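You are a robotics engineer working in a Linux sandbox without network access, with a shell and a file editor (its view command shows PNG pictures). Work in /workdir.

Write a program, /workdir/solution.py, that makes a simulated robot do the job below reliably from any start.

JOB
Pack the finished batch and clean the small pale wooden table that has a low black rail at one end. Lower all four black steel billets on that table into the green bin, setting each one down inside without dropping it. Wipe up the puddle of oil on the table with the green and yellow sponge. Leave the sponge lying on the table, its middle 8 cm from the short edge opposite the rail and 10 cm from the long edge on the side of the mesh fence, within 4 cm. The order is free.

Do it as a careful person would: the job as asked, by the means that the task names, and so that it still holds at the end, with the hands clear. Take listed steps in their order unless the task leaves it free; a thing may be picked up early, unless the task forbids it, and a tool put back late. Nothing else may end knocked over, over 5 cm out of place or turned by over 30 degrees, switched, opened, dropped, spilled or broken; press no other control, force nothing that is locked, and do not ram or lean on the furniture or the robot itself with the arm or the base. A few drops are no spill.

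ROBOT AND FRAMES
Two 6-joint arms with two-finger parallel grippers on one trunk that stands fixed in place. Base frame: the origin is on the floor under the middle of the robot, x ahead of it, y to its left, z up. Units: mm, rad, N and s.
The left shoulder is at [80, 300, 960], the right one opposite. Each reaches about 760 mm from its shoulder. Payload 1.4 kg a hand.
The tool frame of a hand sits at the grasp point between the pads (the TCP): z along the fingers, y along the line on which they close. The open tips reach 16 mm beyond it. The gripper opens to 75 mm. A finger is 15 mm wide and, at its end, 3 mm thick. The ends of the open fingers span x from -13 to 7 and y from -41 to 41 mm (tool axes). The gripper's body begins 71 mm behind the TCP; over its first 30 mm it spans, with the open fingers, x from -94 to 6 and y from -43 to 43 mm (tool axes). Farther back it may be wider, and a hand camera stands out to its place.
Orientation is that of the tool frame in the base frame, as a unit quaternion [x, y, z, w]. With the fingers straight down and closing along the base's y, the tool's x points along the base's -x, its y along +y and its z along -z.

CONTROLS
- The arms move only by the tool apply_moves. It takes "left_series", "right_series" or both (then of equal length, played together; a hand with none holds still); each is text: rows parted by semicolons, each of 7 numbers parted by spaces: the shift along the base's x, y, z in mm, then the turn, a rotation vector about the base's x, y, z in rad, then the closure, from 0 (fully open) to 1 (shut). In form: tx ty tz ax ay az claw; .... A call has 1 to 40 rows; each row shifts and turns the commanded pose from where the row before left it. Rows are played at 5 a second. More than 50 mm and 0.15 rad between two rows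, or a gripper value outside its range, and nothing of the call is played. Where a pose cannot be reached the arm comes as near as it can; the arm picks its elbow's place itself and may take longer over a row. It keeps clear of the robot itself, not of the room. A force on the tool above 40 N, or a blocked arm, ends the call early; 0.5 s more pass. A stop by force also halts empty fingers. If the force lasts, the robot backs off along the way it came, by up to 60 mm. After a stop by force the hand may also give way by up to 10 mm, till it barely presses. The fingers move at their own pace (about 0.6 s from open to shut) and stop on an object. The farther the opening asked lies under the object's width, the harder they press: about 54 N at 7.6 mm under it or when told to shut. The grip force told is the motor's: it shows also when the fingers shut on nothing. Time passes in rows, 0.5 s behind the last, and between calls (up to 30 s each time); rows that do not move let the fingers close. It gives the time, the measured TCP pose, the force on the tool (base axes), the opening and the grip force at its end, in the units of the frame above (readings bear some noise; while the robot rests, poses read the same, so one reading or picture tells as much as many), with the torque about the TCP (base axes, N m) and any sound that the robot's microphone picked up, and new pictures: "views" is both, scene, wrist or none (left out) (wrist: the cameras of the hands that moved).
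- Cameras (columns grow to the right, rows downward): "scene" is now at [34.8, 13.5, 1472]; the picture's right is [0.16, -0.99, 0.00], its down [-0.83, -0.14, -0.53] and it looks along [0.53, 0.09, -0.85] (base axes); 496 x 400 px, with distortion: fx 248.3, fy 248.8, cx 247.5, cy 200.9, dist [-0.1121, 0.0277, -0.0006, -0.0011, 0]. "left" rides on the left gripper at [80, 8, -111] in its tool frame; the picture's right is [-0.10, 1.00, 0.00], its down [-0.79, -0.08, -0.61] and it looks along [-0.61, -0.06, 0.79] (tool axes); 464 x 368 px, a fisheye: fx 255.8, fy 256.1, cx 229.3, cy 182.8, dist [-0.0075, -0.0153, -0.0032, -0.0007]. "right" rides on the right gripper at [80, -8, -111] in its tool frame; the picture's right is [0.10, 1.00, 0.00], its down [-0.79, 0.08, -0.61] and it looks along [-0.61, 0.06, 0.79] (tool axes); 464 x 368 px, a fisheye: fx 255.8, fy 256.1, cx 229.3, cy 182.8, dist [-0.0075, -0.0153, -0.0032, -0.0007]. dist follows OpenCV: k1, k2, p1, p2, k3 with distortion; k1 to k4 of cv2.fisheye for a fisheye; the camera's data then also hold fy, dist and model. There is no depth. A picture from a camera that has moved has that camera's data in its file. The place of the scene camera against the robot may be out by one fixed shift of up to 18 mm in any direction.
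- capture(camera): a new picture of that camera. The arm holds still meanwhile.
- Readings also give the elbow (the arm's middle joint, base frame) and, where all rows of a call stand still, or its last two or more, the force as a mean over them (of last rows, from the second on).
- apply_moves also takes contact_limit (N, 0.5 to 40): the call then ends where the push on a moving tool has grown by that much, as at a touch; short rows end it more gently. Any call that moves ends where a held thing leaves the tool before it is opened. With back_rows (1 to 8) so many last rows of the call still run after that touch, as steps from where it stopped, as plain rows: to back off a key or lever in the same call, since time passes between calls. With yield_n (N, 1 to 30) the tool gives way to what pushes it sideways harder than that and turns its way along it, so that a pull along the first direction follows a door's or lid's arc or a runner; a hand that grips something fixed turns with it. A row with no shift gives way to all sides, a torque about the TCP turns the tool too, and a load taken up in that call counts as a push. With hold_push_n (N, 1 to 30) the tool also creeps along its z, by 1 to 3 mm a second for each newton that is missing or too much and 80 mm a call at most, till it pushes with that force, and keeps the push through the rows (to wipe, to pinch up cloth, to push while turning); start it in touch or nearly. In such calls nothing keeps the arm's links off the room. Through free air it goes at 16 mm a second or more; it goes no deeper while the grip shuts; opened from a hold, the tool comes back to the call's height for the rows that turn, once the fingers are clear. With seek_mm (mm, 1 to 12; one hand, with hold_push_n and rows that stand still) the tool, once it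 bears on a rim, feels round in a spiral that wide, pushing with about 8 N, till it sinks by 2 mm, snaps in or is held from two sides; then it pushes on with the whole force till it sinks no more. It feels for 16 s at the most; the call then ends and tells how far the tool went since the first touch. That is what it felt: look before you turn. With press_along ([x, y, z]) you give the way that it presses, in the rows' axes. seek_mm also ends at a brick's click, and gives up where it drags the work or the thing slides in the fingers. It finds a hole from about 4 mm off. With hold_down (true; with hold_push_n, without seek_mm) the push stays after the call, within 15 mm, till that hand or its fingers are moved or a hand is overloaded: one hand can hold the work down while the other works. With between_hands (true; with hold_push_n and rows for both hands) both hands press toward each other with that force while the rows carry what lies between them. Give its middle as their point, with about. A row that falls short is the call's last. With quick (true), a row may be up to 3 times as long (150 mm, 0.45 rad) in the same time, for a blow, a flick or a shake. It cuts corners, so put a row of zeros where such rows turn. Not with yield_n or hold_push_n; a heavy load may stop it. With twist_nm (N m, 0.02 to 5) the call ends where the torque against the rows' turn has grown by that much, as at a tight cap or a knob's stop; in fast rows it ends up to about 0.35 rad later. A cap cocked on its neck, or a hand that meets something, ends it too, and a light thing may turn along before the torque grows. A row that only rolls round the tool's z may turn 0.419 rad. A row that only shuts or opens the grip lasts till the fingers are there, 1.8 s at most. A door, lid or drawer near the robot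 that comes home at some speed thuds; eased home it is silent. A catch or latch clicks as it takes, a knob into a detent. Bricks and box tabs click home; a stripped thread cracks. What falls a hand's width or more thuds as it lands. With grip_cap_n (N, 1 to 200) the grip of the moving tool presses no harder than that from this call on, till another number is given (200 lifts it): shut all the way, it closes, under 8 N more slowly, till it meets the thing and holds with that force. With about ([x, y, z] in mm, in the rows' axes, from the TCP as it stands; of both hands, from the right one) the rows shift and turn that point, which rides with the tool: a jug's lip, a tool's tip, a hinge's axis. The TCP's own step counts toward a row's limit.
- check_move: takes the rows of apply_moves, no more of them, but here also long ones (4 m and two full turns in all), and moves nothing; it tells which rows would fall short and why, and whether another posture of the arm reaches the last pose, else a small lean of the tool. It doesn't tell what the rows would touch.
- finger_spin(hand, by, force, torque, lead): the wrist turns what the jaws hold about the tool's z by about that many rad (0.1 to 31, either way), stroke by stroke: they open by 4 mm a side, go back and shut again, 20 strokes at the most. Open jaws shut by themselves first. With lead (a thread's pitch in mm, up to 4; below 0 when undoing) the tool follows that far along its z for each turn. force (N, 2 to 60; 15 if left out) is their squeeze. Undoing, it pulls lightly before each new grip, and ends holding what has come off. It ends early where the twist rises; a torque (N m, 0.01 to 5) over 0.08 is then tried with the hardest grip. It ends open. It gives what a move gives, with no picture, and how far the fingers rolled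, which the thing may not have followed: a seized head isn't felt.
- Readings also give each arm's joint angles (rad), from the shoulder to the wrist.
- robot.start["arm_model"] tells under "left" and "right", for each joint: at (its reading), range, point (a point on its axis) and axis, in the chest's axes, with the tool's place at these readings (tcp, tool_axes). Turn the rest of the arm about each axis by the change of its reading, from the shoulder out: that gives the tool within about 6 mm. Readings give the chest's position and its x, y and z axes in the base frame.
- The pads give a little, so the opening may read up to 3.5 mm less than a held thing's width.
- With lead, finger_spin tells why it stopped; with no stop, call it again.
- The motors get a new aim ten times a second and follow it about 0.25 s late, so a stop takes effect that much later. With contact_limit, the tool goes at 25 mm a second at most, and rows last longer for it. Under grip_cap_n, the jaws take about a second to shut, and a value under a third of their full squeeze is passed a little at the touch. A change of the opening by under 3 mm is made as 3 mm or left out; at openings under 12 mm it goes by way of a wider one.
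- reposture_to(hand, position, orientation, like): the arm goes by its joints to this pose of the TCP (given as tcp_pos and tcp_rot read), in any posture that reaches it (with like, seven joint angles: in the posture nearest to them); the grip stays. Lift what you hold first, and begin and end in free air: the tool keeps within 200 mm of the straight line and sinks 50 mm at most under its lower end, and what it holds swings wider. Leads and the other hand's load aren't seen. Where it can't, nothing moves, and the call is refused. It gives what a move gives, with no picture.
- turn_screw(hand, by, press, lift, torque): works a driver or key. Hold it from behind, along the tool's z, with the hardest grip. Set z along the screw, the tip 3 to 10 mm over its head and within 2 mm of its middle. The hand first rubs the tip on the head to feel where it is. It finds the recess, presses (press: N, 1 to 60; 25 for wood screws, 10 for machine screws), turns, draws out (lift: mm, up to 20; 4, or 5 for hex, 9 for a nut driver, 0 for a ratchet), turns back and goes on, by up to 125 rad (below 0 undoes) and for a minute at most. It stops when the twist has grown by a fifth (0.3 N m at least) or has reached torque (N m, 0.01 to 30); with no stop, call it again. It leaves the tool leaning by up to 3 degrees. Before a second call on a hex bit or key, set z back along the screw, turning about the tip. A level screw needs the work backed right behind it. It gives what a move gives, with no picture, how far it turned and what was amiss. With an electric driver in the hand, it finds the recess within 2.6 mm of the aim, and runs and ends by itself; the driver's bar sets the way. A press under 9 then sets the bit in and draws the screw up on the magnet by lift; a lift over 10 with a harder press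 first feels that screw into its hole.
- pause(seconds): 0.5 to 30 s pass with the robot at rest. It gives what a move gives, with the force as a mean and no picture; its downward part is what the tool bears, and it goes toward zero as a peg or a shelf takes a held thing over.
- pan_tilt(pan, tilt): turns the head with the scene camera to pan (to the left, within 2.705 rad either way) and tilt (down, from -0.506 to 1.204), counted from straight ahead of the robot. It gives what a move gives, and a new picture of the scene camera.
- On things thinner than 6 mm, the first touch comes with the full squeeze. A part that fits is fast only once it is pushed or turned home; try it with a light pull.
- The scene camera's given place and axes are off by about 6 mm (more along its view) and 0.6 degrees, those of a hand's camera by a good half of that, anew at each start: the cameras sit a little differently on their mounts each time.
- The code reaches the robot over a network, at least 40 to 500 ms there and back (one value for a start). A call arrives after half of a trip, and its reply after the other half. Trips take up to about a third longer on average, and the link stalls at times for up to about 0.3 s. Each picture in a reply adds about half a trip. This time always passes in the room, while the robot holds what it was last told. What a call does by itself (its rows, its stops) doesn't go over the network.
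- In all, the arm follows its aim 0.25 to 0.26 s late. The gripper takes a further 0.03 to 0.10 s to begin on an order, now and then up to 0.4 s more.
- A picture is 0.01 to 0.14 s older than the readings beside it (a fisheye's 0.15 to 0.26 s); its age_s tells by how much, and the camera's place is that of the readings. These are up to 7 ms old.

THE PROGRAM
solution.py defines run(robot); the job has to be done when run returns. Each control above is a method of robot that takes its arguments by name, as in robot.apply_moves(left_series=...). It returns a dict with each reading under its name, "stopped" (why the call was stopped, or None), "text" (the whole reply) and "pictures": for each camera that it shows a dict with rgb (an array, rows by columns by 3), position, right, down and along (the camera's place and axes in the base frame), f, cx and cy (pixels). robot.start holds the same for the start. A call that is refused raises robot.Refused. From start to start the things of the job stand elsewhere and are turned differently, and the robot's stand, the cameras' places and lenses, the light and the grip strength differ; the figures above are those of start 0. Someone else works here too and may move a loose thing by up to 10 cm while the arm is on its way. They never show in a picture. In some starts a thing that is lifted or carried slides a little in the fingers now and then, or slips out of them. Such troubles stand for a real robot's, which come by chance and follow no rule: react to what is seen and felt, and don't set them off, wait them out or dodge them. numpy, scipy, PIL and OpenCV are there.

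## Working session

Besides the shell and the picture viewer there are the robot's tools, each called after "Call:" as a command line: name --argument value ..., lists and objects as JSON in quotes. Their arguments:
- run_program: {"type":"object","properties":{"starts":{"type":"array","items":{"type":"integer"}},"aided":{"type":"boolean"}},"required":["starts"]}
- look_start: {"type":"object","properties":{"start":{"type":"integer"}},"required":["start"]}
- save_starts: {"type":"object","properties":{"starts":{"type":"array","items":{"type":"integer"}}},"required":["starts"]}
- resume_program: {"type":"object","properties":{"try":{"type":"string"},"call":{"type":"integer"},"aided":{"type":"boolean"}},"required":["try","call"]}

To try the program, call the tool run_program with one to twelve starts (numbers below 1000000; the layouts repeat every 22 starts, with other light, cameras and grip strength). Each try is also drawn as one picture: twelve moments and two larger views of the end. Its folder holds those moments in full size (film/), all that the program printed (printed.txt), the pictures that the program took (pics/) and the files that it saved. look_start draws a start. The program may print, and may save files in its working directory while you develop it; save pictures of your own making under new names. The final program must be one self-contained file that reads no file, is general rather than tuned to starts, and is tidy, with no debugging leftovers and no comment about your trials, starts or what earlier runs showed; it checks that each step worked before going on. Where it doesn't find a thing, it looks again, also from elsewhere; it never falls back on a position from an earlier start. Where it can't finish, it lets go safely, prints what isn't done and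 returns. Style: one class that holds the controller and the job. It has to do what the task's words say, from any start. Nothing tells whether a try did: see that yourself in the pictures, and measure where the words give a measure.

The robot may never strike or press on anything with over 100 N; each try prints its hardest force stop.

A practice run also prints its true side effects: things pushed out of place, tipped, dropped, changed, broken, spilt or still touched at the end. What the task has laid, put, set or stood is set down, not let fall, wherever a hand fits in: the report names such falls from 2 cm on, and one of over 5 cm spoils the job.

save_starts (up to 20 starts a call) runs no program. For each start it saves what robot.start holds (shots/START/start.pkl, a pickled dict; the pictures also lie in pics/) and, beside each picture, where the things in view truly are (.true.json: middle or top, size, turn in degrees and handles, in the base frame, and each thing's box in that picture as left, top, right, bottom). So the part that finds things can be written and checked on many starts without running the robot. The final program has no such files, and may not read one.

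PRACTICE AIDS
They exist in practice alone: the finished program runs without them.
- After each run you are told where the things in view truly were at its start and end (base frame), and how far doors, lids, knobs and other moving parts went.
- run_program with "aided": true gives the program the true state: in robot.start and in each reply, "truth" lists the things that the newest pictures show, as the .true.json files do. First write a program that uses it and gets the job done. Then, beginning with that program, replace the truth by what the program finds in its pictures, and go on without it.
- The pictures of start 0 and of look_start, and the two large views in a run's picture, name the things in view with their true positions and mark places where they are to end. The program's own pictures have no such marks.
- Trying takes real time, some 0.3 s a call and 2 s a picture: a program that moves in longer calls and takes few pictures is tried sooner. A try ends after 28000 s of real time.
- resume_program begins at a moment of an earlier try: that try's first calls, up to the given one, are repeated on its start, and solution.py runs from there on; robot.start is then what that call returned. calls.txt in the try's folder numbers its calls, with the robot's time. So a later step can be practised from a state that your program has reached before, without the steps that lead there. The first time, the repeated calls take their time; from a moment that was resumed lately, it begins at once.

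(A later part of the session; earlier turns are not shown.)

Call:
run_program --starts '[112,113,114,115,116,117,118,119,120,121,131,153]' --aided false

```text
start 112: the program ran to its end; ended at 344 s after 205 calls; force stops 0; side effects: none; picture: runs/026_start112/film.png
truly, at the start (base frame, mm): ground steel billet middle [319.0, -117.0, 736.0], turned 90.0 degrees; pass bin middle [530.0, 80.0, 782.0], turned 90.0 degrees; ground steel billet middle [321.0, -41.0, 736.0], turned 90.0 degrees; ground steel billet middle [316.0, 36.0, 736.0], turned 90.0 degrees; ground steel billet middle [306.0, 143.0, 736.0], turned 90.0 degrees; sponge middle [460.0, -110.0, 736.0]; billet table top [455.0, -12.0, 720.0], turned 90.0 degrees; short T-handle hex key middle [631.0, -458.0, 902.0], turned 125.0 degrees; bent T-handle hex key middle [687.0, -460.0, 872.0], turned 110.0 degrees; crumpled white rag middle [608.0, -525.0, 1040.0], its own corners [[645.0, -573.0, 1012.0], [654.0, -511.0, 1016.0], [584.0, -498.0, 1012.0], [573.0, -541.0, 1018.0]], 43% lying open; spare clamp jaw middle [581.0, -472.0, 1141.0], turned 88.0 degrees; spare clamp jaw middle [611.0, -515.0, 1156.0], turned 98.0 degrees; long T-handle hex key middle [759.0, -453.0, 827.0], turned 102.0 degrees; spare clamp jaw middle [592.0, -560.0, 1152.0], turned 125.0 degrees
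truly, at the end (base frame, mm): ground steel billet middle [582.0, 46.0, 740.0], turned 90.0 degrees; pass bin middle [530.0, 80.0, 782.0], turned 90.0 degrees; ground steel billet middle [583.0, 116.0, 740.0], turned 90.0 degrees; ground steel billet middle [476.0, 49.0, 740.0], turned 90.0 degrees; ground steel billet middle [476.0, 113.0, 740.0], turned 90.0 degrees; sponge middle [324.0, -81.0, 736.0]; billet table top [455.0, -12.0, 720.0], turned 90.0 degrees; short T-handle hex key middle [631.0, -458.0, 902.0], turned 125.0 degrees; crumpled white rag middle [608.0, -525.0, 1040.0], its own corners [[645.0, -573.0, 1012.0], [654.0, -511.0, 1016.0], [584.0, -498.0, 1012.0], [573.0, -541.0, 1018.0]], 43% lying open; spare clamp jaw middle [581.0, -472.0, 1141.0], turned 88.0 degrees; bent T-handle hex key middle [687.0, -460.0, 872.0], turned 110.0 degrees; spare clamp jaw middle [611.0, -515.0, 1156.0], turned 98.0 degrees; spare clamp jaw middle [592.0, -560.0, 1152.0], turned 125.0 degrees

start 113: the program ran to its end; ended at 477 s after 235 calls; force stops 0; side effects: none; picture: runs/026_start113/film.png
truly, at the start (base frame, mm): ground steel billet middle [319.0, -117.0, 736.0], turned 90.0 degrees; pass bin middle [530.0, 80.0, 782.0], turned 90.0 degrees; ground steel billet middle [321.0, -41.0, 736.0], turned 90.0 degrees; ground steel billet middle [316.0, 36.0, 736.0], turned 90.0 degrees; ground steel billet middle [306.0, 143.0, 736.0], turned 90.0 degrees; sponge middle [460.0, -110.0, 736.0]; billet table top [455.0, -12.0, 720.0], turned 90.0 degrees; short T-handle hex key middle [631.0, -458.0, 902.0], turned 125.0 degrees; bent T-handle hex key middle [687.0, -460.0, 872.0], turned 110.0 degrees; crumpled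 white rag middle [608.0, -525.0, 1040.0], its own corners [[645.0, -573.0, 1012.0], [654.0, -511.0, 1016.0], [584.0, -498.0, 1012.0], [573.0, -541.0, 1018.0]], 43% lying open; long T-handle hex key middle [759.0, -453.0, 827.0], turned 102.0 degrees
truly, at the end (base frame, mm): ground steel billet middle [476.0, 47.0, 740.0], turned 90.0 degrees; pass bin middle [528.0, 81.0, 782.0], turned 90.0 degrees; ground steel billet middle [577.0, 112.0, 740.0], turned 90.0 degrees; ground steel billet middle [583.0, 47.0, 740.0], turned 90.0 degrees; ground steel billet middle [470.0, 130.0, 740.0], turned 82.0 degrees; sponge middle [323.0, -82.0, 736.0]; billet table top [455.0, -12.0, 720.0], turned 90.0 degrees; short T-handle hex key middle [631.0, -458.0, 902.0], turned 125.0 degrees; crumpled white rag middle [608.0, -525.0, 1040.0], its own corners [[645.0, -573.0, 1012.0], [654.0, -511.0, 1016.0], [584.0, -498.0, 1012.0], [573.0, -541.0, 1018.0]], 43% lying open; spare clamp jaw middle [581.0, -472.0, 1141.0], turned 88.0 degrees; bent T-handle hex key middle [687.0, -460.0, 872.0], turned 110.0 degrees; spare clamp jaw middle [611.0, -515.0, 1156.0], turned 98.0 degrees; spare clamp jaw middle [592.0, -560.0, 1152.0], turned 125.0 degrees
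Setback: left hand: out of reach.
Setback: left hand: out of reach.
Setback: left hand: out of reach.
Setback: left hand: out of reach.
Setback: left hand: out of reach.

start 114: the program ran to its end; ended at 462 s after 210 calls; force stops 0; side effects: none; picture: runs/026_start114/film.png
truly, at the start (base frame, mm): ground steel billet middle [319.0, -117.0, 736.0], turned 90.0 degrees; pass bin middle [530.0, 80.0, 782.0], turned 90.0 degrees; ground steel billet middle [321.0, -41.0, 736.0], turned 90.0 degrees; ground steel billet middle [316.0, 36.0, 736.0], turned 90.0 degrees; ground steel billet middle [306.0, 143.0, 736.0], turned 90.0 degrees; sponge middle [460.0, -110.0, 736.0]; billet table top [455.0, -12.0, 720.0], turned 90.0 degrees
truly, at the end (base frame, mm): ground steel billet middle [582.0, 46.0, 740.0], turned 90.0 degrees; pass bin middle [530.0, 80.0, 782.0], turned 90.0 degrees; ground steel billet middle [587.0, 111.0, 740.0], turned 92.0 degrees; ground steel billet middle [477.0, 114.0, 740.0], turned 90.0 degrees; ground steel billet middle [477.0, 47.0, 740.0], turned 90.0 degrees; sponge middle [324.0, -82.0, 736.0]; billet table top [455.0, -12.0, 720.0], turned 90.0 degrees; short T-handle hex key middle [631.0, -458.0, 902.0], turned 125.0 degrees; crumpled white rag middle [608.0, -525.0, 1040.0], its own corners [[645.0, -573.0, 1012.0], [654.0, -511.0, 1016.0], [584.0, -498.0, 1012.0], [573.0, -541.0, 1018.0]], 43% lying open; spare clamp jaw middle [581.0, -472.0, 1141.0], turned 88.0 degrees; bent T-handle hex key middle [687.0, -460.0, 872.0], turned 110.0 degrees; spare clamp jaw middle [611.0, -515.0, 1156.0], turned 98.0 degrees; spare clamp jaw middle [592.0, -560.0, 1152.0], turned 125.0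 degrees

start 115: the program ran to its end; ended at 410 s after 227 calls; force stops 0; side effects: none; picture: runs/026_start115/film.png
truly, at the start (base frame, mm): ground steel billet middle [319.0, -117.0, 736.0], turned 90.0 degrees; pass bin middle [530.0, 80.0, 782.0], turned 90.0 degrees; ground steel billet middle [321.0, -41.0, 736.0], turned 90.0 degrees; ground steel billet middle [316.0, 36.0, 736.0], turned 90.0 degrees; ground steel billet middle [306.0, 143.0, 736.0], turned 90.0 degrees; sponge middle [460.0, -110.0, 736.0]; billet table top [455.0, -12.0, 720.0], turned 90.0 degrees; short T-handle hex key middle [631.0, -458.0, 902.0], turned 125.0 degrees; bent T-handle hex key middle [687.0, -460.0, 872.0], turned 110.0 degrees; crumpled white rag middle [608.0, -525.0, 1040.0], its own corners [[645.0, -573.0, 1012.0], [654.0, -511.0, 1016.0], [584.0, -498.0, 1012.0], [573.0, -541.0, 1018.0]], 43% lying open; long T-handle hex key middle [759.0, -453.0, 827.0], turned 102.0 degrees
truly, at the end (base frame, mm): ground steel billet middle [584.0, 48.0, 740.0], turned 90.0 degrees; pass bin middle [530.0, 80.0, 782.0], turned 90.0 degrees; ground steel billet middle [588.0, 111.0, 740.0], turned 90.0 degrees; ground steel billet middle [477.0, 47.0, 740.0], turned 90.0 degrees; ground steel billet middle [476.0, 113.0, 740.0], turned 90.0 degrees; sponge middle [327.0, -81.0, 736.0]; billet table top [455.0, -12.0, 720.0], turned 90.0 degrees; short T-handle hex key middle [631.0, -458.0, 902.0], turned 125.0 degrees; spare clamp jaw middle [581.0, -472.0, 1141.0], turned 88.0 degrees; crumpled white rag middle [608.0, -525.0, 1040.0], its own corners [[645.0, -573.0, 1012.0], [654.0, -511.0, 1016.0], [584.0, -498.0, 1012.0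], [573.0, -541.0, 1018.0]], 43% lying open; spare clamp jaw middle [611.0, -515.0, 1156.0], turned 98.0 degrees; bent T-handle hex key middle [687.0, -460.0, 872.0], turned 110.0 degrees; spare clamp jaw middle [592.0, -560.0, 1152.0], turned 125.0 degrees

start 116: the program ran to its end; ended at 406 s after 229 calls; force stops 0; side effects: none; picture: runs/026_start116/film.png
truly, at the start (base frame, mm): ground steel billet middle [319.0, -117.0, 736.0], turned 90.0 degrees; pass bin middle [530.0, 80.0, 782.0], turned 90.0 degrees; ground steel billet middle [321.0, -41.0, 736.0], turned 90.0 degrees; ground steel billet middle [316.0, 36.0, 736.0], turned 90.0 degrees; ground steel billet middle [306.0, 143.0, 736.0], turned 90.0 degrees; sponge middle [460.0, -110.0, 736.0]; billet table top [455.0, -12.0, 720.0], turned 90.0 degrees; short T-handle hex key middle [631.0, -458.0, 902.0], turned 125.0 degrees; bent T-handle hex key middle [687.0, -460.0, 872.0], turned 110.0 degrees; crumpled white rag middle [608.0, -525.0, 1040.0], its own corners [[645.0, -573.0, 1012.0], [654.0, -511.0, 1016.0], [584.0, -498.0, 1012.0], [573.0, -541.0, 1018.0]], 43% lying open; spare clamp jaw middle [581.0, -472.0, 1141.0], turned 88.0 degrees; long T-handle hex key middle [759.0, -453.0, 827.0], turned 102.0 degrees; spare clamp jaw middle [611.0, -515.0, 1156.0], turned 98.0 degrees; spare clamp jaw middle [592.0, -560.0, 1152.0], turned 125.0 degrees
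truly, at the end (base frame, mm): ground steel billet middle [582.0, 46.0, 740.0], turned 90.0 degrees; pass bin middle [530.0, 80.0, 782.0], turned 90.0 degrees; ground steel billet middle [586.0, 114.0, 740.0], turned 89.0 degrees; ground steel billet middle [478.0, 114.0, 740.0], turned 90.0 degrees; ground steel billet middle [477.0, 48.0, 740.0], turned 90.0 degrees; sponge middle [325.0, -82.0, 736.0]; billet table top [455.0, -12.0, 720.0], turned 90.0 degrees; short T-handle hex key middle [631.0, -458.0, 902.0], turned 125.0 degrees; crumpled white rag middle [608.0, -525.0, 1040.0], its own corners [[645.0, -573.0, 1012.0], [654.0, -511.0, 1016.0], [584.0, -498.0, 1012.0], [573.0, -541.0, 1018.0]], 43% lying open; spare clamp jaw middle [581.0, -472.0, 1141.0], turned 88.0 degrees; bent T-handle hex key middle [687.0, -460.0, 872.0], turned 110.0 degrees; spare clamp jaw middle [611.0, -515.0, 1156.0], turned 98.0 degrees; spare clamp jaw middle [592.0, -560.0, 1152.0], turned 125.0 degrees

start 117: the program ran to its end; ended at 355 s after 210 calls; force stops 0; side effects: none; picture: runs/026_start117/film.png
truly, at the start (base frame, mm): ground steel billet middle [319.0, -117.0, 736.0], turned 90.0 degrees; pass bin middle [530.0, 80.0, 782.0], turned 90.0 degrees; ground steel billet middle [321.0, -41.0, 736.0], turned 90.0 degrees; ground steel billet middle [316.0, 36.0, 736.0], turned 90.0 degrees; ground steel billet middle [306.0, 143.0, 736.0], turned 90.0 degrees; sponge middle [460.0, -110.0, 736.0]; billet table top [455.0, -12.0, 720.0], turned 90.0 degrees; short T-handle hex key middle [631.0, -458.0, 902.0], turned 125.0 degrees; bent T-handle hex key middle [687.0, -460.0, 872.0], turned 110.0 degrees; crumpled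 white rag middle [608.0, -525.0, 1040.0], its own corners [[645.0, -573.0, 1012.0], [654.0, -511.0, 1016.0], [584.0, -498.0, 1012.0], [573.0, -541.0, 1018.0]], 43% lying open; spare clamp jaw middle [581.0, -472.0, 1141.0], turned 88.0 degrees; long T-handle hex key middle [759.0, -453.0, 827.0], turned 102.0 degrees; spare clamp jaw middle [611.0, -515.0, 1156.0], turned 98.0 degrees; spare clamp jaw middle [592.0, -560.0, 1152.0], turned 125.0 degrees
truly, at the end (base frame, mm): ground steel billet middle [581.0, 45.0, 740.0], turned 90.0 degrees; pass bin middle [530.0, 80.0, 782.0], turned 90.0 degrees; ground steel billet middle [586.0, 112.0, 740.0], turned 90.0 degrees; ground steel billet middle [479.0, 46.0, 740.0], turned 90.0 degrees; ground steel billet middle [475.0, 114.0, 740.0], turned 90.0 degrees; sponge middle [325.0, -81.0, 736.0]; billet table top [455.0, -12.0, 720.0], turned 90.0 degrees; short T-handle hex key middle [631.0, -458.0, 902.0], turned 125.0 degrees; crumpled white rag middle [608.0, -525.0, 1040.0], its own corners [[645.0, -573.0, 1012.0], [654.0, -511.0, 1016.0], [584.0, -498.0, 1012.0], [573.0, -541.0, 1018.0]], 43% lying open; spare clamp jaw middle [581.0, -472.0, 1141.0], turned 88.0 degrees; bent T-handle hex key middle [687.0, -460.0, 872.0], turned 110.0 degrees; spare clamp jaw middle [611.0, -515.0, 1156.0], turned 98.0 degrees; spare clamp jaw middle [592.0, -560.0, 1152.0], turned 125.0 degrees; long T-handle hex key middle [759.0, -453.0, 827.0], turned 102.0 degrees

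start 118: the program ran to its end; ended at 386 s after 211 calls; force stops 0; side effects: none; picture: runs/026_start118/film.png
truly, at the start (base frame, mm): ground steel billet middle [319.0, -117.0, 736.0], turned 90.0 degrees; pass bin middle [530.0, 80.0, 782.0], turned 90.0 degrees; ground steel billet middle [321.0, -41.0, 736.0], turned 90.0 degrees; ground steel billet middle [316.0, 36.0, 736.0], turned 90.0 degrees; ground steel billet middle [306.0, 143.0, 736.0], turned 90.0 degrees; sponge middle [460.0, -110.0, 736.0]; billet table top [455.0, -12.0, 720.0], turned 90.0 degrees; short T-handle hex key middle [631.0, -458.0, 902.0], turned 125.0 degrees; bent T-handle hex key middle [687.0, -460.0, 872.0], turned 110.0 degrees; crumpled white rag middle [608.0, -525.0, 1040.0], its own corners [[645.0, -573.0, 1012.0], [654.0, -511.0, 1016.0], [584.0, -498.0, 1012.0], [573.0, -541.0, 1018.0]], 43% lying open; spare clamp jaw middle [581.0, -472.0, 1141.0], turned 88.0 degrees; long T-handle hex key middle [759.0, -453.0, 827.0], turned 102.0 degrees; spare clamp jaw middle [611.0, -515.0, 1156.0], turned 98.0 degrees; spare clamp jaw middle [592.0, -560.0, 1152.0], turned 125.0 degrees
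truly, at the end (base frame, mm): ground steel billet middle [585.0, 48.0, 740.0], turned 90.0 degrees; pass bin middle [530.0, 80.0, 782.0], turned 90.0 degrees; ground steel billet middle [586.0, 114.0, 740.0], turned 90.0 degrees; ground steel billet middle [479.0, 111.0, 740.0], turned 90.0 degrees; ground steel billet middle [476.0, 48.0, 740.0], turned 90.0 degrees; sponge middle [323.0, -83.0, 736.0]; billet table top [455.0, -12.0, 720.0], turned 90.0 degrees; short T-handle hex key middle [631.0, -458.0, 902.0], turned 125.0 degrees; crumpled white rag middle [608.0, -525.0, 1040.0], its own corners [[645.0, -573.0, 1012.0], [654.0, -511.0, 1016.0], [584.0, -498.0, 1012.0], [573.0, -541.0, 1018.0]], 43% lying open; spare clamp jaw middle [581.0, -472.0, 1141.0], turned 88.0 degrees; bent T-handle hex key middle [687.0, -460.0, 872.0], turned 110.0 degrees; spare clamp jaw middle [611.0, -515.0, 1156.0], turned 98.0 degrees; spare clamp jaw middle [592.0, -560.0, 1152.0], turned 125.0 degrees
Setback: the billet is no longer where it was.

start 119: the program ran to its end; ended at 380 s after 224 calls; force stops 0; side effects: none; picture: runs/026_start119/film.png
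truly, at the start (base frame, mm): ground steel billet middle [319.0, -117.0, 736.0], turned 90.0 degrees; pass bin middle [530.0, 80.0, 782.0], turned 90.0 degrees; ground steel billet middle [321.0, -41.0, 736.0], turned 90.0 degrees; ground steel billet middle [316.0, 36.0, 736.0], turned 90.0 degrees; ground steel billet middle [306.0, 143.0, 736.0], turned 90.0 degrees; sponge middle [460.0, -110.0, 736.0]; billet table top [455.0, -12.0, 720.0], turned 90.0 degrees; short T-handle hex key middle [631.0, -458.0, 902.0], turned 125.0 degrees; bent T-handle hex key middle [687.0, -460.0, 872.0], turned 110.0 degrees; crumpled white rag middle [608.0, -525.0, 1040.0], its own corners [[645.0, -573.0, 1012.0], [654.0, -511.0, 1016.0], [584.0, -498.0, 1012.0], [573.0, -541.0, 1018.0]], 43% lying open; spare clamp jaw middle [581.0, -472.0, 1141.0], turned 88.0 degrees; spare clamp jaw middle [611.0, -515.0, 1156.0], turned 98.0 degrees; long T-handle hex key middle [759.0, -453.0, 827.0], turned 102.0 degrees; spare clamp jaw middle [592.0, -560.0, 1152.0], turned 125.0 degrees
truly, at the end (base frame, mm): ground steel billet middle [584.0, 46.0, 740.0], turned 90.0 degrees; pass bin middle [530.0, 80.0, 782.0], turned 90.0 degrees; ground steel billet middle [586.0, 114.0, 740.0], turned 89.0 degrees; ground steel billet middle [477.0, 48.0, 740.0], turned 90.0 degrees; ground steel billet middle [479.0, 111.0, 740.0], turned 89.0 degrees; sponge middle [323.0, -83.0, 736.0]; billet table top [455.0, -12.0, 720.0], turned 90.0 degrees; short T-handle hex key middle [631.0, -458.0, 902.0], turned 125.0 degrees; crumpled white rag middle [608.0, -525.0, 1040.0], its own corners [[645.0, -573.0, 1012.0], [654.0, -511.0, 1016.0], [584.0, -498.0, 1012.0], [573.0, -541.0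, 1018.0]], 43% lying open; spare clamp jaw middle [581.0, -472.0, 1141.0], turned 88.0 degrees; bent T-handle hex key middle [687.0, -460.0, 872.0], turned 110.0 degrees; spare clamp jaw middle [611.0, -515.0, 1156.0], turned 98.0 degrees; spare clamp jaw middle [592.0, -560.0, 1152.0], turned 125.0 degrees

start 120: the program ran to its end; ended at 416 s after 226 calls; force stops 0; side effects: none; picture: runs/026_start120/film.png
truly, at the start (base frame, mm): ground steel billet middle [319.0, -117.0, 736.0], turned 90.0 degrees; pass bin middle [530.0, 80.0, 782.0], turned 90.0 degrees; ground steel billet middle [321.0, -41.0, 736.0], turned 90.0 degrees; ground steel billet middle [316.0, 36.0, 736.0], turned 90.0 degrees; ground steel billet middle [306.0, 143.0, 736.0], turned 90.0 degrees; sponge middle [460.0, -110.0, 736.0]; billet table top [455.0, -12.0, 720.0], turned 90.0 degrees; short T-handle hex key middle [631.0, -458.0, 902.0], turned 125.0 degrees; bent T-handle hex key middle [687.0, -460.0, 872.0], turned 110.0 degrees; crumpled white rag middle [608.0, -525.0, 1040.0], its own corners [[645.0, -573.0, 1012.0], [654.0, -511.0, 1016.0], [584.0, -498.0, 1012.0], [573.0, -541.0, 1018.0]], 43% lying open; spare clamp jaw middle [581.0, -472.0, 1141.0], turned 88.0 degrees; long T-handle hex key middle [759.0, -453.0, 827.0], turned 102.0 degrees; spare clamp jaw middle [611.0, -515.0, 1156.0], turned 98.0 degrees; spare clamp jaw middle [592.0, -560.0, 1152.0], turned 125.0 degrees
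truly, at the end (base frame, mm): ground steel billet middle [583.0, 45.0, 740.0], turned 90.0 degrees; pass bin middle [529.0, 81.0, 782.0], turned 90.0 degrees; ground steel billet middle [586.0, 115.0, 740.0], turned 90.0 degrees; ground steel billet middle [471.0, 65.0, 740.0], turned 90.0 degrees; ground steel billet middle [459.0, 125.0, 773.0], turned 109.0 degrees; sponge middle [326.0, -82.0, 736.0]; billet table top [455.0, -12.0, 720.0], turned 90.0 degrees; short T-handle hex key middle [631.0, -458.0, 902.0], turned 125.0 degrees; crumpled white rag middle [608.0, -525.0, 1040.0], its own corners [[645.0, -573.0, 1012.0], [654.0, -511.0, 1016.0], [584.0, -498.0, 1012.0], [573.0, -541.0, 1018.0]], 43% lying open; spare clamp jaw middle [581.0, -472.0, 1141.0], turned 88.0 degrees; bent T-handle hex key middle [687.0, -460.0, 872.0], turned 110.0 degrees; spare clamp jaw middle [611.0, -515.0, 1156.0], turned 98.0 degrees; spare clamp jaw middle [592.0, -560.0, 1152.0], turned 125.0 degrees
Setback: the billet is no longer where it was.
Setback: left hand: out of reach.
Setback: left hand: out of reach.
Setback: left hand: out of reach.
Setback: left hand: out of reach.
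Setback: left hand: out of reach.

start 121: the program ran to its end; ended at 381 s after 205 calls; force stops 0; side effects: none; picture: runs/026_start121/film.png
truly, at the start (base frame, mm): ground steel billet middle [319.0, -117.0, 736.0], turned 90.0 degrees; pass bin middle [530.0, 80.0, 782.0], turned 90.0 degrees; ground steel billet middle [321.0, -41.0, 736.0], turned 90.0 degrees; ground steel billet middle [316.0, 36.0, 736.0], turned 90.0 degrees; ground steel billet middle [306.0, 143.0, 736.0], turned 90.0 degrees; sponge middle [460.0, -110.0, 736.0]; billet table top [455.0, -12.0, 720.0], turned 90.0 degrees; short T-handle hex key middle [631.0, -458.0, 902.0], turned 125.0 degrees; bent T-handle hex key middle [687.0, -460.0, 872.0], turned 110.0 degrees; crumpled white rag middle [608.0, -525.0, 1040.0], its own corners [[645.0, -573.0, 1012.0], [654.0, -511.0, 1016.0], [584.0, -498.0, 1012.0], [573.0, -541.0, 1018.0]], 43% lying open; spare clamp jaw middle [581.0, -472.0, 1141.0], turned 88.0 degrees; spare clamp jaw middle [611.0, -515.0, 1156.0], turned 98.0 degrees; long T-handle hex key middle [759.0, -453.0, 827.0], turned 102.0 degrees; spare clamp jaw middle [592.0, -560.0, 1152.0], turned 125.0 degrees
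truly, at the end (base frame, mm): ground steel billet middle [588.0, 48.0, 740.0], turned 91.0 degrees; pass bin middle [530.0, 80.0, 782.0], turned 90.0 degrees; ground steel billet middle [586.0, 114.0, 740.0], turned 90.0 degrees; ground steel billet middle [478.0, 46.0, 740.0], turned 90.0 degrees; ground steel billet middle [475.0, 114.0, 740.0], turned 89.0 degrees; sponge middle [322.0, -83.0, 736.0]; billet table top [455.0, -12.0, 720.0], turned 90.0 degrees; short T-handle hex key middle [631.0, -458.0, 902.0], turned 125.0 degrees; crumpled white rag middle [608.0, -525.0, 1040.0], its own corners [[645.0, -573.0, 1012.0], [654.0, -511.0, 1016.0], [584.0, -498.0, 1012.0], [573.0, -541.0, 1018.0]], 43% lying open; spare clamp jaw middle [581.0, -472.0, 1141.0], turned 88.0 degrees; bent T-handle hex key middle [687.0, -460.0, 872.0], turned 110.0 degrees; spare clamp jaw middle [611.0, -515.0, 1156.0], turned 98.0 degrees; spare clamp jaw middle [592.0, -560.0, 1152.0], turned 125.0 degrees

start 131: the program ran to its end; ended at 404 s after 202 calls; force stops 0; side effects: none; picture: runs/026_start131/film.png
truly, at the start (base frame, mm): ground steel billet middle [369.0, -167.0, 736.0], turned 90.0 degrees; pass bin middle [580.0, 30.0, 782.0], turned 90.0 degrees; ground steel billet middle [371.0, -91.0, 736.0], turned 90.0 degrees; ground steel billet middle [366.0, -14.0, 736.0], turned 90.0 degrees; ground steel billet middle [356.0, 93.0, 736.0], turned 90.0 degrees; sponge middle [510.0, -160.0, 736.0]; billet table top [505.0, -62.0, 720.0], turned 90.0 degrees
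truly, at the end (base frame, mm): ground steel billet middle [528.0, -1.0, 740.0], turned 90.0 degrees; pass bin middle [580.0, 30.0, 782.0], turned 90.0 degrees; ground steel billet middle [631.0, -8.0, 740.0], turned 89.0 degrees; ground steel billet middle [636.0, 66.0, 740.0], turned 90.0 degrees; ground steel billet middle [527.0, 59.0, 740.0], turned 90.0 degrees; sponge middle [376.0, -133.0, 736.0]; billet table top [505.0, -62.0, 720.0], turned 90.0 degrees; short T-handle hex key middle [681.0, -508.0, 902.0], turned 125.0 degrees; crumpled white rag middle [658.0, -575.0, 1040.0], its own corners [[695.0, -623.0, 1012.0], [704.0, -561.0, 1016.0], [634.0, -548.0, 1012.0], [623.0, -591.0, 1018.0]], 43% lying open; spare clamp jaw middle [631.0, -522.0, 1141.0], turned 88.0 degrees; spare clamp jaw middle [661.0, -565.0, 1156.0], turned 98.0 degrees; spare clamp jaw middle [642.0, -610.0, 1152.0], turned 125.0 degrees; bent T-handle hex key middle [737.0, -510.0, 872.0], turned 110.0 degrees

start 153: the program ran to its end; ended at 364 s after 197 calls; force stops 0; side effects: none; picture: runs/026_start153/film.png
truly, at the start (base frame, mm): ground steel billet middle [369.0, -167.0, 736.0], turned 90.0 degrees; pass bin middle [580.0, 30.0, 782.0], turned 90.0 degrees; ground steel billet middle [371.0, -91.0, 736.0], turned 90.0 degrees; ground steel billet middle [366.0, -14.0, 736.0], turned 90.0 degrees; ground steel billet middle [356.0, 93.0, 736.0], turned 90.0 degrees; sponge middle [510.0, -160.0, 736.0]; billet table top [505.0, -62.0, 720.0], turned 90.0 degrees; short T-handle hex key middle [681.0, -508.0, 902.0], turned 125.0 degrees; spare clamp jaw middle [631.0, -522.0, 1141.0], turned 88.0 degrees; crumpled white rag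 middle [658.0, -575.0, 1040.0], its own corners [[695.0, -623.0, 1012.0], [704.0, -561.0, 1016.0], [634.0, -548.0, 1012.0], [623.0, -591.0, 1018.0]], 43% lying open; bent T-handle hex key middle [737.0, -510.0, 872.0], turned 110.0 degrees
truly, at the end (base frame, mm): ground steel billet middle [529.0, 67.0, 740.0], turned 90.0 degrees; pass bin middle [580.0, 30.0, 782.0], turned 90.0 degrees; ground steel billet middle [631.0, 63.0, 740.0], turned 91.0 degrees; ground steel billet middle [638.0, -2.0, 740.0], turned 89.0 degrees; ground steel billet middle [526.0, -2.0, 740.0], turned 90.0 degrees; sponge middle [374.0, -132.0, 736.0]; billet table top [505.0, -62.0, 720.0], turned 90.0 degrees; short T-handle hex key middle [681.0, -508.0, 902.0], turned 125.0 degrees; spare clamp jaw middle [631.0, -522.0, 1141.0], turned 88.0 degrees; crumpled white rag middle [658.0, -575.0, 1040.0], its own corners [[695.0, -623.0, 1012.0], [704.0, -561.0, 1016.0], [634.0, -548.0, 1012.0], [623.0, -591.0, 1018.0]], 43% lying open; spare clamp jaw middle [661.0, -565.0, 1156.0], turned 98.0 degrees; spare clamp jaw middle [642.0, -610.0, 1152.0], turned 125.0 degrees; bent T-handle hex key middle [737.0, -510.0, 872.0], turned 110.0 degrees
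Setback: the billet was not gripped.
```

View /workdir/runs/026_start120/film.png

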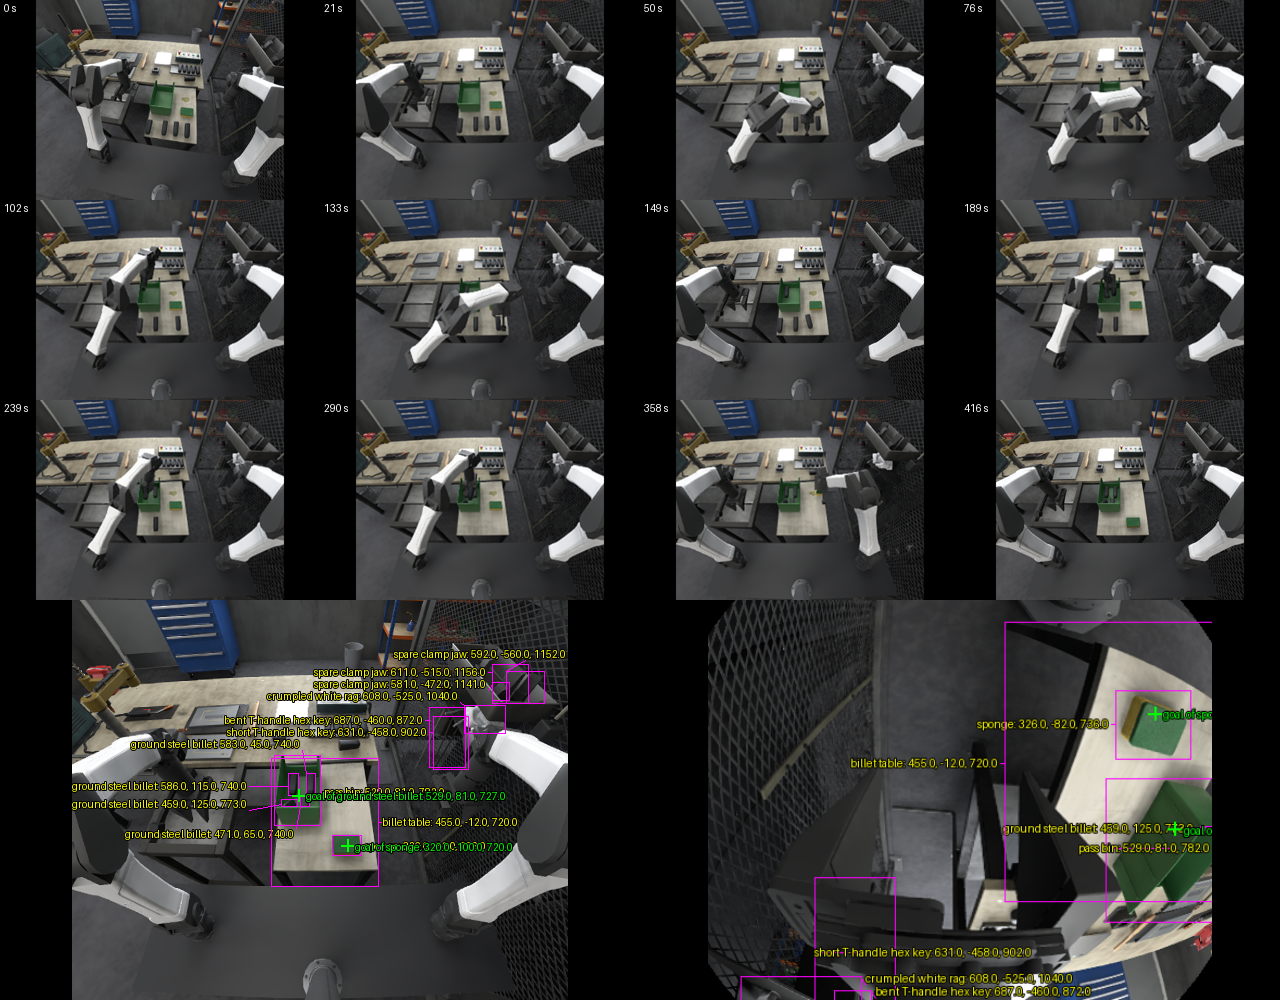

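```bash
cd /workdir && cat dev/hooks.py dev/e8.py dev/st.py; for s in 113 120; do echo == $s; sed -n 150,200p runs/026_start$s/calls.txt | tr '\n' ';' ; echo; ls runs/026_start$s/pics | grep png | tail -32 | tr '\n' ' '; done
```

```text
# ===================== dev hooks
import pickle, time as _time
np.set_printoptions(precision=1, suppress=True, linewidth=170)
ORIGIN = None
LOG = []
STATES = {}
OUT = []
LAST = []
def note(*a):
    OUT.append(' '.join(str(x) for x in a))
def _draw(view, things, S=1.5):
    im=(255*(view.lens['rgb'][...,::-1]/255.)**.6).astype('uint8').copy()
    im[view.clear<.5]=im[view.clear<.5]//4*3
    im=cv2.resize(im,None,fx=S,fy=S,interpolation=cv2.INTER_CUBIC)
    e=outlines(view,things); m=match(view,e,3) if len(e.point) else []
    for p,d in zip(e.pixel,m):
        c=(255,0,255) if np.isnan(d) else (0,0,255) if abs(d)<1.5 else (0,255,255)
        cv2.circle(im,tuple(np.int32(((p+.5)*S-.5)*8)),6,c,-1,cv2.LINE_AA,3)
    return im
class Spy:
    def __init__(s, robot):
        s._r=robot; s.start=robot.start; s.Refused=robot.Refused; s.n=0; s.truth=robot.start.get('truth'); LOG.append(('start',{},robot.start))
    def __getattr__(s, name):
        f=getattr(s._r,name)
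        def call(**k):
            r=f(**k); s.n+=1; LOG.append((name,k,r))
            if r.get('truth'): s.truth=r['truth']
            if r.get('stopped'): note('   !! call',s.n,'stopped:',r['stopped'])
            return r
        return call
def ang(T):
    return np.degrees(Rotation.from_matrix(T[:3,:3]@np.diag([-1.,1,-1])).as_euler('yxz'))*(-1,1,1)
_rest=PackAndClean.rest; PackAndClean.rest=lambda s,a:None
_look=PackAndClean.look; _go=PackAndClean.go; _upd=PackAndClean.update_things
def upd(self,view,cd,held=()):
    fit=_upd(self,view,cd,held); LAST[:]=[fit]; cv2.imwrite('v%03d.jpg'%self.robot.n,_draw(fit.view,fit.things)); return fit
def look(self, arm):
    import copy as _c
    _rest(self,arm)
    STATES[self.robot.n+1]=_c.deepcopy((arm.name,{k:(v if k!='reading' else {a:b for a,b in v.items() if a!='pictures'}) for k,v in vars(self).items() if k!='robot' and not callable(v)}),{id(v):v for v in SHAPES.values()})
    b=self.tcp(arm); t0=_time.process_time(); vw=_look(self,arm); fit=LAST[0]; a=self.tcp(arm); g=gap(b,a)
    note('%3d look %s'%(self.robot.n,arm.name[0]),a[:3,3],ang(a),'d',g[:3],np.degrees(g[3:]),'sd',np.sqrt(np.diag(fit.camera_doubt))[:3],
         ' '.join('%s%d/%d'%(t.kind[:3],t.shown,100*t.seen) for t in fit.things if t.shown>1),'%.1fs'%(_time.process_time()-t0))
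    if arm.load:
        p=arm.load.pose; note('      load',p[:3,3],np.degrees(Rotation.from_matrix(p[:3,:3]).as_euler('xyz')),'pad',carry(inverse(arm.grip),PAD_MIDDLE),true_load(self,arm))
    return vw
def go(self, arm, *goals, **k):
    try: _go(self,arm,*goals,**k)
    finally:
        g=gap(goals[-1],self.tcp(arm)); r=self.reading
        note('%3d go %s'%(self.robot.n,arm.name[0]),goals[-1][:3,3],ang(goals[-1]),'off',g[:3],np.degrees(g[3:]),'F',np.array(r[arm.name+'_contact_force']),'op',r[arm.name+'_opening'],'el %.2f'%self.angles(arm)[2],'t',r['time'])
PackAndClean.look=look; PackAndClean.go=go; PackAndClean.update_things=upd
def finish():
    open('notes.txt','w').write('\n'.join(OUT)+'\n'); pickle.dump(LOG,open('log.pkl','wb')); pickle.dump(STATES,open('states.pkl','wb'))
def truths(job):
    return [(t['name'][-6:],t['centre'],t.get('yaw'),t.get('tilt')) for t in job.robot.truth or [] if t['name'] in('ground steel billet','pass bin','sponge')]
def parts(j,a,things=None):
    T=j.tcp(a)[None]; th=things or j.known('bin'); op=j.reading[a.name+'_opening']; F=finger_solids(op)
    out=[('tip',[F[0],F[2]]),('fbase',[F[1],F[3]])]+list(zip(('body','motor','wrist','stalk','cam'),[[h] for h in HAND]))
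    b=j.known('bin')[0]; L=inverse(b.pose)@T[0]
    return 'inbin %s %s '%(L[:3,3],ang(L))+' '.join('%s %.1f'%(n,clearances(T,surface(s,1),th).min()) for n,s in out)+' | bin %s %.1f'%(b.pose[:2,3],np.degrees(yaw_of(b.pose)))
def brief(j):
    return ' '.join('%s(%d,%d,%d|%s,%s)'%(n[-3:],c[0]-O_(j)[0],c[1]-O_(j)[1],c[2]-720,None if y is None else round(y-90),t) for n,c,y,t in truths(j))
def O_(j): return (294,-235.6) if any(t['name']=='billet table' and t['top'][0]>480 for t in j.robot.start.get('truth') or []) else (244,-185.6)
def _wrap(name,before=None,after=None):
    f=getattr(PackAndClean,name,None)
    if not f: return
    def g(self,*a,**k):
        if before: before(self,*a,**k)
        t0=_time.process_time()
        try: r=f(self,*a,**k)
        except Exception as e:
            note('  !! %s raised: %r'%(name,e)); raise
        if after: after(self,r,_time.process_time()-t0,*a,**k)
        return r
    setattr(PackAndClean,name,g)
_wrap('plan_billet',after=lambda s,r,t,*a: note('PLAN',r[0].name,r[1].pose[:2,3],ang(r[1].pose@inverse(r[2])),'stage',None if r[3] is None else (r[3][:2,3],round(np.degrees(yaw_of(r[3])))),'%.1fs'%t))
_wrap('set_down',before=lambda s,arm,g,p,*a: note('SET',g.kind,p[:3,3],np.degrees(Rotation.from_matrix(p[:3,:3]).as_euler('xyz'))))
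_wrap('let_go',before=lambda s,arm,*a: note('LETGO',parts(s,arm)),after=lambda s,*a: note('  truth',brief(s),'\n  model',' '.join('%s(%d,%d,%d|%d)'%(t.kind[:3],*t.pose[:3,3],np.degrees(yaw_of(t.pose))) for t in s.things[1:])))
def model(s): return ' '.join('%s(%d,%d,%d|%d)'%(t.kind[:3],*t.pose[:3,3],np.degrees(yaw_of(t.pose))) for t in s.things[1:])
for _n in ('pick','stow','lay_down','let_down','rub','search','use_sponge','pack_billet','retrieve_billet','recover','find_the_table'): _wrap(_n,before=lambda s,*a,_n=_n: note('>>',_n))
_wrap('survey',after=lambda s,*a: note('SURVEY',s.robot.n,'oil',s.oil.sum(),' '.join('%s%d/%d'%(t.kind[:3],t.shown,100*t.seen) for t in s.things),'\n  truth',brief(s),'\n  model',model(s)))

def true_load(j,arm):
    T=[t for t in truths(j) if (t[0]=='billet')==(arm.load.kind=='billet') and t[0]!='ss bin']
    if not T: return ''
    m=carry(arm.load.pose,(0,0,SIZES[arm.load.kind][2]/2)); d=[np.array(t[1])-(*O_(j),720)-m for t in T]; k=np.argmin(np.linalg.norm(d,axis=1))
    return 'true-model %s tilt %s'%(d[k],T[k][3])
def run(robot):
    j=PackAndClean(Spy(robot))
    try: j.work()
    finally: finish()
exec(open('/workdir/dev/lib.py').read())
import time
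def state(run,n):
    L=pickle.load(open(f'runs/{run}/log.pkl','rb')); S=pickle.load(open(f'runs/{run}/states.pkl','rb'))
    k=max(k for k in S if k<=n); name,d=S[k]
    j=PackAndClean(Record(start=L[0][2])); vars(j).update(d); j.L=L; j.k=k
    for t in j.things: t.solids=SHAPES[t.kind]; t.fallen=getattr(t,"fallen",False)
    j.oil=j.oil[:len(SPOTS)]
    return j
== 113
150 282.0 s apply_moves;151 284.1 s apply_moves;152 286.2 s apply_moves;153 288.0 s apply_moves;154 290.8 s apply_moves;155 291.8 s apply_moves;156 292.2 s capture;157 295.3 s apply_moves;158 299.6 s apply_moves;159 300.0 s capture;160 305.2 s apply_moves;161 306.3 s apply_moves;162 306.7 s capture;163 310.1 s apply_moves;164 311.2 s apply_moves;165 311.6 s capture;166 313.9 s apply_moves;167 316.9 s apply_moves;168 318.0 s apply_moves;169 318.4 s capture;170 321.1 s apply_moves;171 322.2 s apply_moves;172 322.6 s capture;173 325.2 s apply_moves;174 327.9 s apply_moves;175 329.0 s apply_moves;176 329.3 s capture;177 334.8 s apply_moves;178 335.9 s apply_moves;179 336.2 s capture;180 338.8 s apply_moves;181 342.4 s apply_moves;182 343.4 s apply_moves;183 343.9 s capture;184 346.8 s apply_moves;185 347.9 s apply_moves;186 348.4 s capture;187 352.0 s apply_moves;188 354.1 s apply_moves;189 356.2 s apply_moves;190 357.9 s apply_moves;191 360.6 s apply_moves;192 361.7 s apply_moves;193 362.1 s capture;194 372.9 s apply_moves;195 377.9 s apply_moves;196 379.0 s apply_moves;197 379.4 s capture;198 386.6 s apply_moves;199 387.7 s apply_moves;200 388.1 s capture;
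131_left.png 136_left.png 140_left.png 145_left.png 148_left.png 156_left.png 160_left.png 164_left.png 167_left.png 172_left.png 176_left.png 190_left.png 193_scene.png 196_left.png 199_left.png 204_left.png 207_left.png 211_left.png 215_left.png 219_left.png 222_left.png 230_left.png 235_right.png 238_right.png 243_right.png 246_right.png 250_right.png 253_right.png 263_right.png 266_right.png 275_right.png 277_scene.png == 120
150 259.3 s capture;151 264.8 s apply_moves;152 265.7 s apply_moves;153 265.9 s capture;154 269.0 s apply_moves;155 269.9 s apply_moves;156 270.1 s capture;157 273.4 s apply_moves;158 274.3 s apply_moves;159 274.5 s capture;160 276.8 s apply_moves;161 277.7 s apply_moves;162 277.9 s capture;163 279.9 s apply_moves;164 281.7 s apply_moves;165 284.2 s apply_moves;166 285.1 s apply_moves;167 285.4 s capture;168 289.7 s apply_moves;169 290.6 s apply_moves;170 291.6 s apply_moves;171 291.8 s capture;172 296.0 s apply_moves;173 296.9 s apply_moves;174 297.1 s capture;175 299.6 s apply_moves;176 300.5 s apply_moves;177 300.8 s capture;178 303.2 s apply_moves;179 305.2 s apply_moves;180 307.1 s apply_moves;181 308.8 s apply_moves;182 311.3 s apply_moves;183 312.2 s apply_moves;184 312.5 s capture;185 322.9 s apply_moves;186 326.6 s apply_moves;187 327.5 s apply_moves;188 327.7 s capture;189 334.6 s apply_moves;190 335.5 s apply_moves;191 335.7 s capture;192 339.3 s apply_moves;193 340.2 s apply_moves;194 340.4 s capture;195 342.8 s apply_moves;196 343.7 s apply_moves;197 343.9 s capture;198 346.1 s apply_moves;199 348.7 s apply_moves;200 349.6 s apply_moves;
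118_left.png 122_left.png 126_left.png 130_left.png 134_left.png 144_left.png 148_left.png 152_left.png 155_left.png 160_left.png 164_left.png 177_left.png 180_scene.png 183_left.png 186_left.png 190_left.png 193_left.png 198_left.png 203_left.png 206_left.png 209_left.png 217_left.png 222_right.png 225_right.png 229_right.png 232_right.png 236_right.png 239_right.png 250_right.png 253_right.png 262_right.png 264_scene.png 
```

```bash
cd /workdir && for s in 113 120; do echo == $s; awk '{printf "%s:%s%s ", $1, int($2), substr($4,1,1)}' runs/026_start$s/calls.txt | cut -d' ' -f105-165 ; echo; done
cat > dev/mont.py <<'EOF'
import sys,glob,cv2,numpy as np
run,lo,hi=sys.argv[1],int(sys.argv[2]),int(sys.argv[3])
T=[]
for f in sorted(glob.glob(f'/workdir/runs/{run}/pics/*.png')):
    n=int(f.split('/')[-1][:3])
    if lo<=n<=hi:
        im=cv2.imread(f); im=(255*(im/255.)**.7).astype('uint8'); im=cv2.resize(im,(400,320)); cv2.putText(im,f.split('/')[-1][:-4],(5,18),0,.6,(0,0,255),2); T.append(im)
while len(T)%4: T.append(np.zeros_like(T[0]))
cv2.imwrite('/workdir/dev/m0.png',np.vstack([np.hstack(T[i:i+4]) for i in range(0,len(T),4)]))
EOF
python dev/mont.py 026_start120 148 217; cat runs/026_start120/pics/164_left.json | head -c 600
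```

```text
== 113
105:201a 106:203a 107:204a 108:205c 109:210a 110:212a 111:213a 112:213c 113:215a 114:219a 115:220a 116:220c 117:223a 118:224a 119:224c 120:227a 121:230a 122:232a 123:234a 124:236a 125:238a 126:238c 127:245a 128:246a 129:247c 130:249a 131:253a 132:254a 133:254c 134:257a 135:258a 136:258c 137:260a 138:263a 139:264a 140:264c 141:269a 142:270a 143:271a 144:272c 145:274a 146:275a 147:277a 148:278a 149:280a 150:282a 151:284a 152:286a 153:288a 154:290a 155:291a 156:292c 157:295a 158:299a 159:300c 160:305a 161:306a 162:306c 163:310a 164:311a 165:311c

== 120
105:186a 106:186c 107:189a 108:190a 109:190c 110:193a 111:195a 112:197a 113:199a 114:201a 115:203a 116:205a 117:206a 118:206c 119:213a 120:214a 121:215c 122:217a 123:220a 124:221a 125:221c 126:223a 127:224a 128:224c 129:226a 130:229a 131:230a 132:230c 133:234a 134:235a 135:236a 136:236c 137:238a 138:240a 139:241a 140:242a 141:244a 142:245a 143:247a 144:249a 145:252a 146:252a 147:253c 148:254a 149:259a 150:259c 151:264a 152:265a 153:265c 154:269a 155:269a 156:270c 157:273a 158:274a 159:274c 160:276a 161:277a 162:277c 163:279a 164:281a 165:284a

{"position": [384.0, 74.0, 989.5], "right": [0.0665, 0.9791, 0.1917], "down": [0.6233, -0.1909, 0.7583], "along": [0.7791, 0.0691, -0.6231], "f": 255.8, "cx": 229.3, "cy": 182.8, "fy": 256.1, "dist": [-0.0075, -0.0153, -0.0032, -0.0007], "model": "fisheye", "age_s": 0.235}
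```

View /workdir/dev/m0.png

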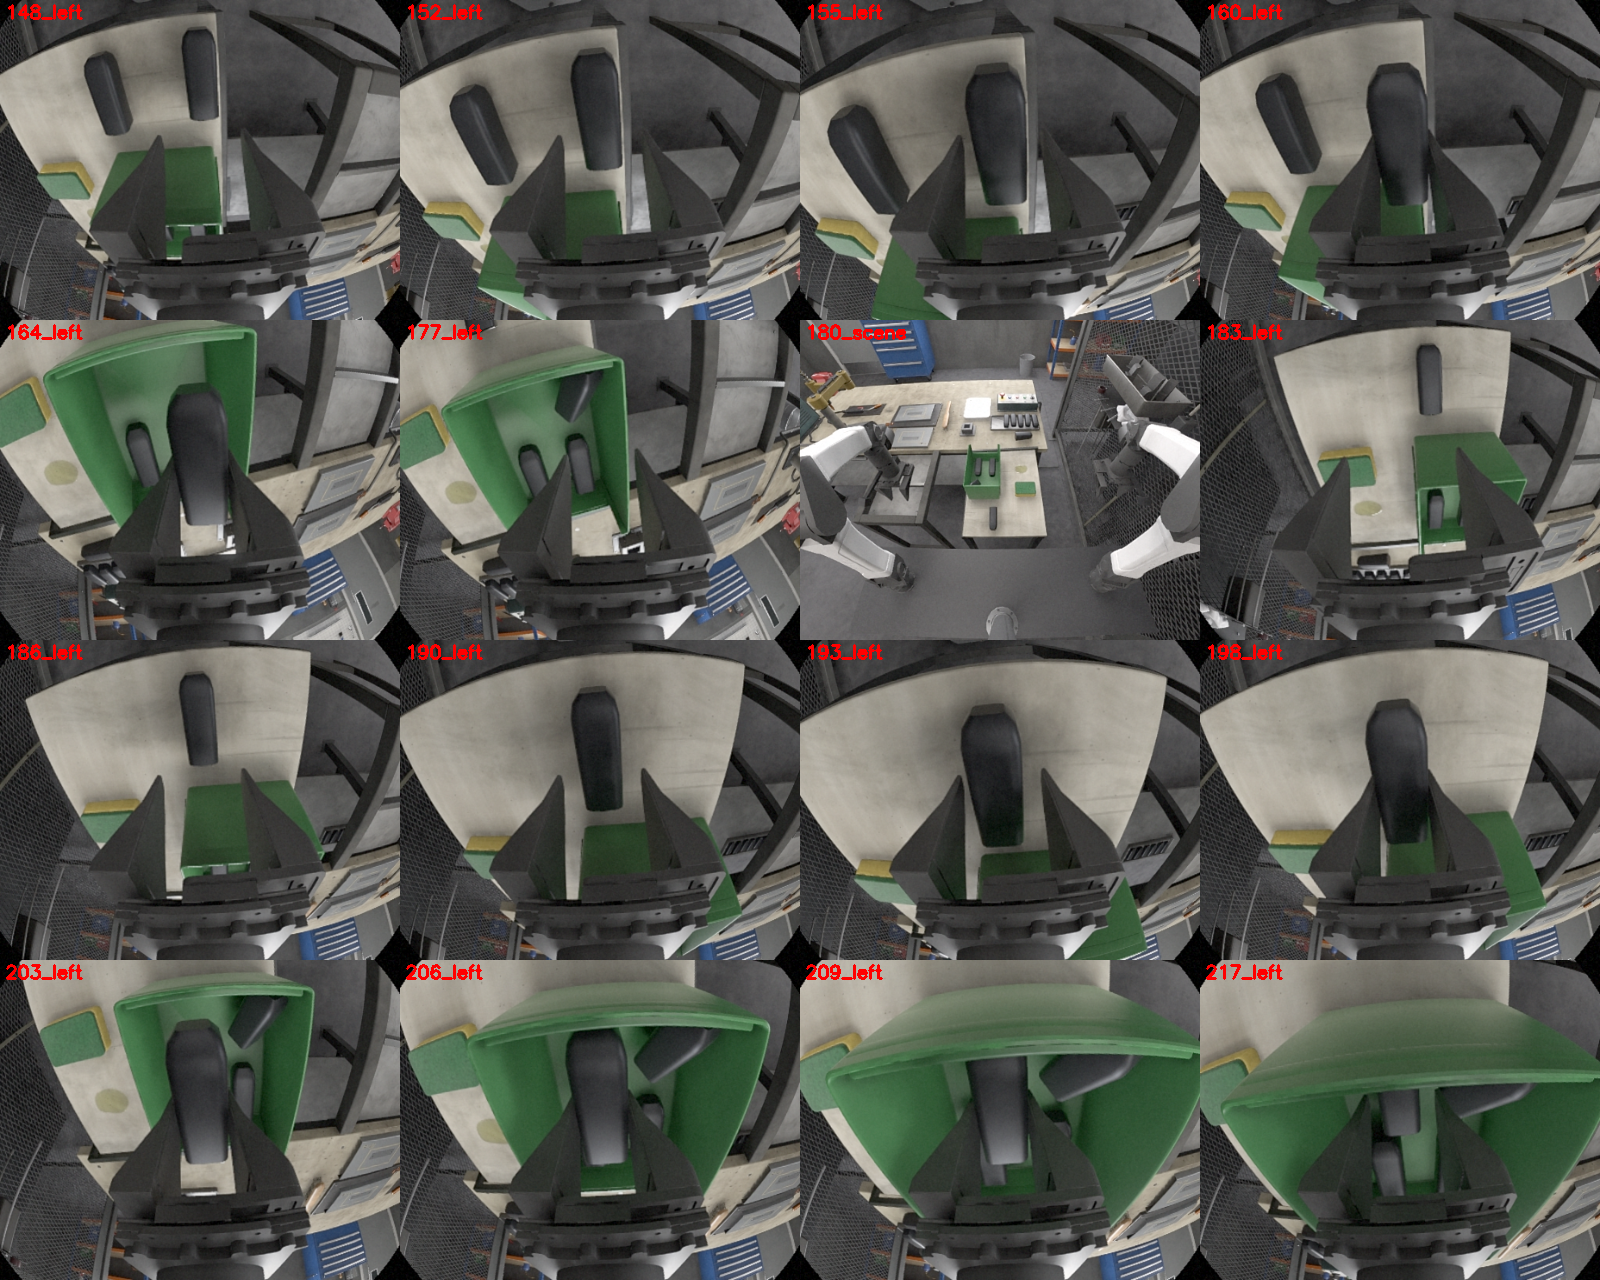

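```bash
cd /workdir && cp solution.py dev/bak/solution_025.py && cat > solution.py <<'EOF'
def run(robot):
    print(robot.start["text"])
    print(robot.start["arm_model"]["left"] if "arm_model" in robot.start else "no model")
    for rows in ("0 0 30 0 0 0 1", "0 0 -30 0 0 0 1", "0 0 0 0 0 0 1", "30 0 0 0 0 0 1", "0 -30 0 0 0 0 1", "0 0 60 0 0 0 1"):
        print(rows, '->', robot.check_move(left_series=rows)["text"][:400])
EOF
```

```text
(no output)
```

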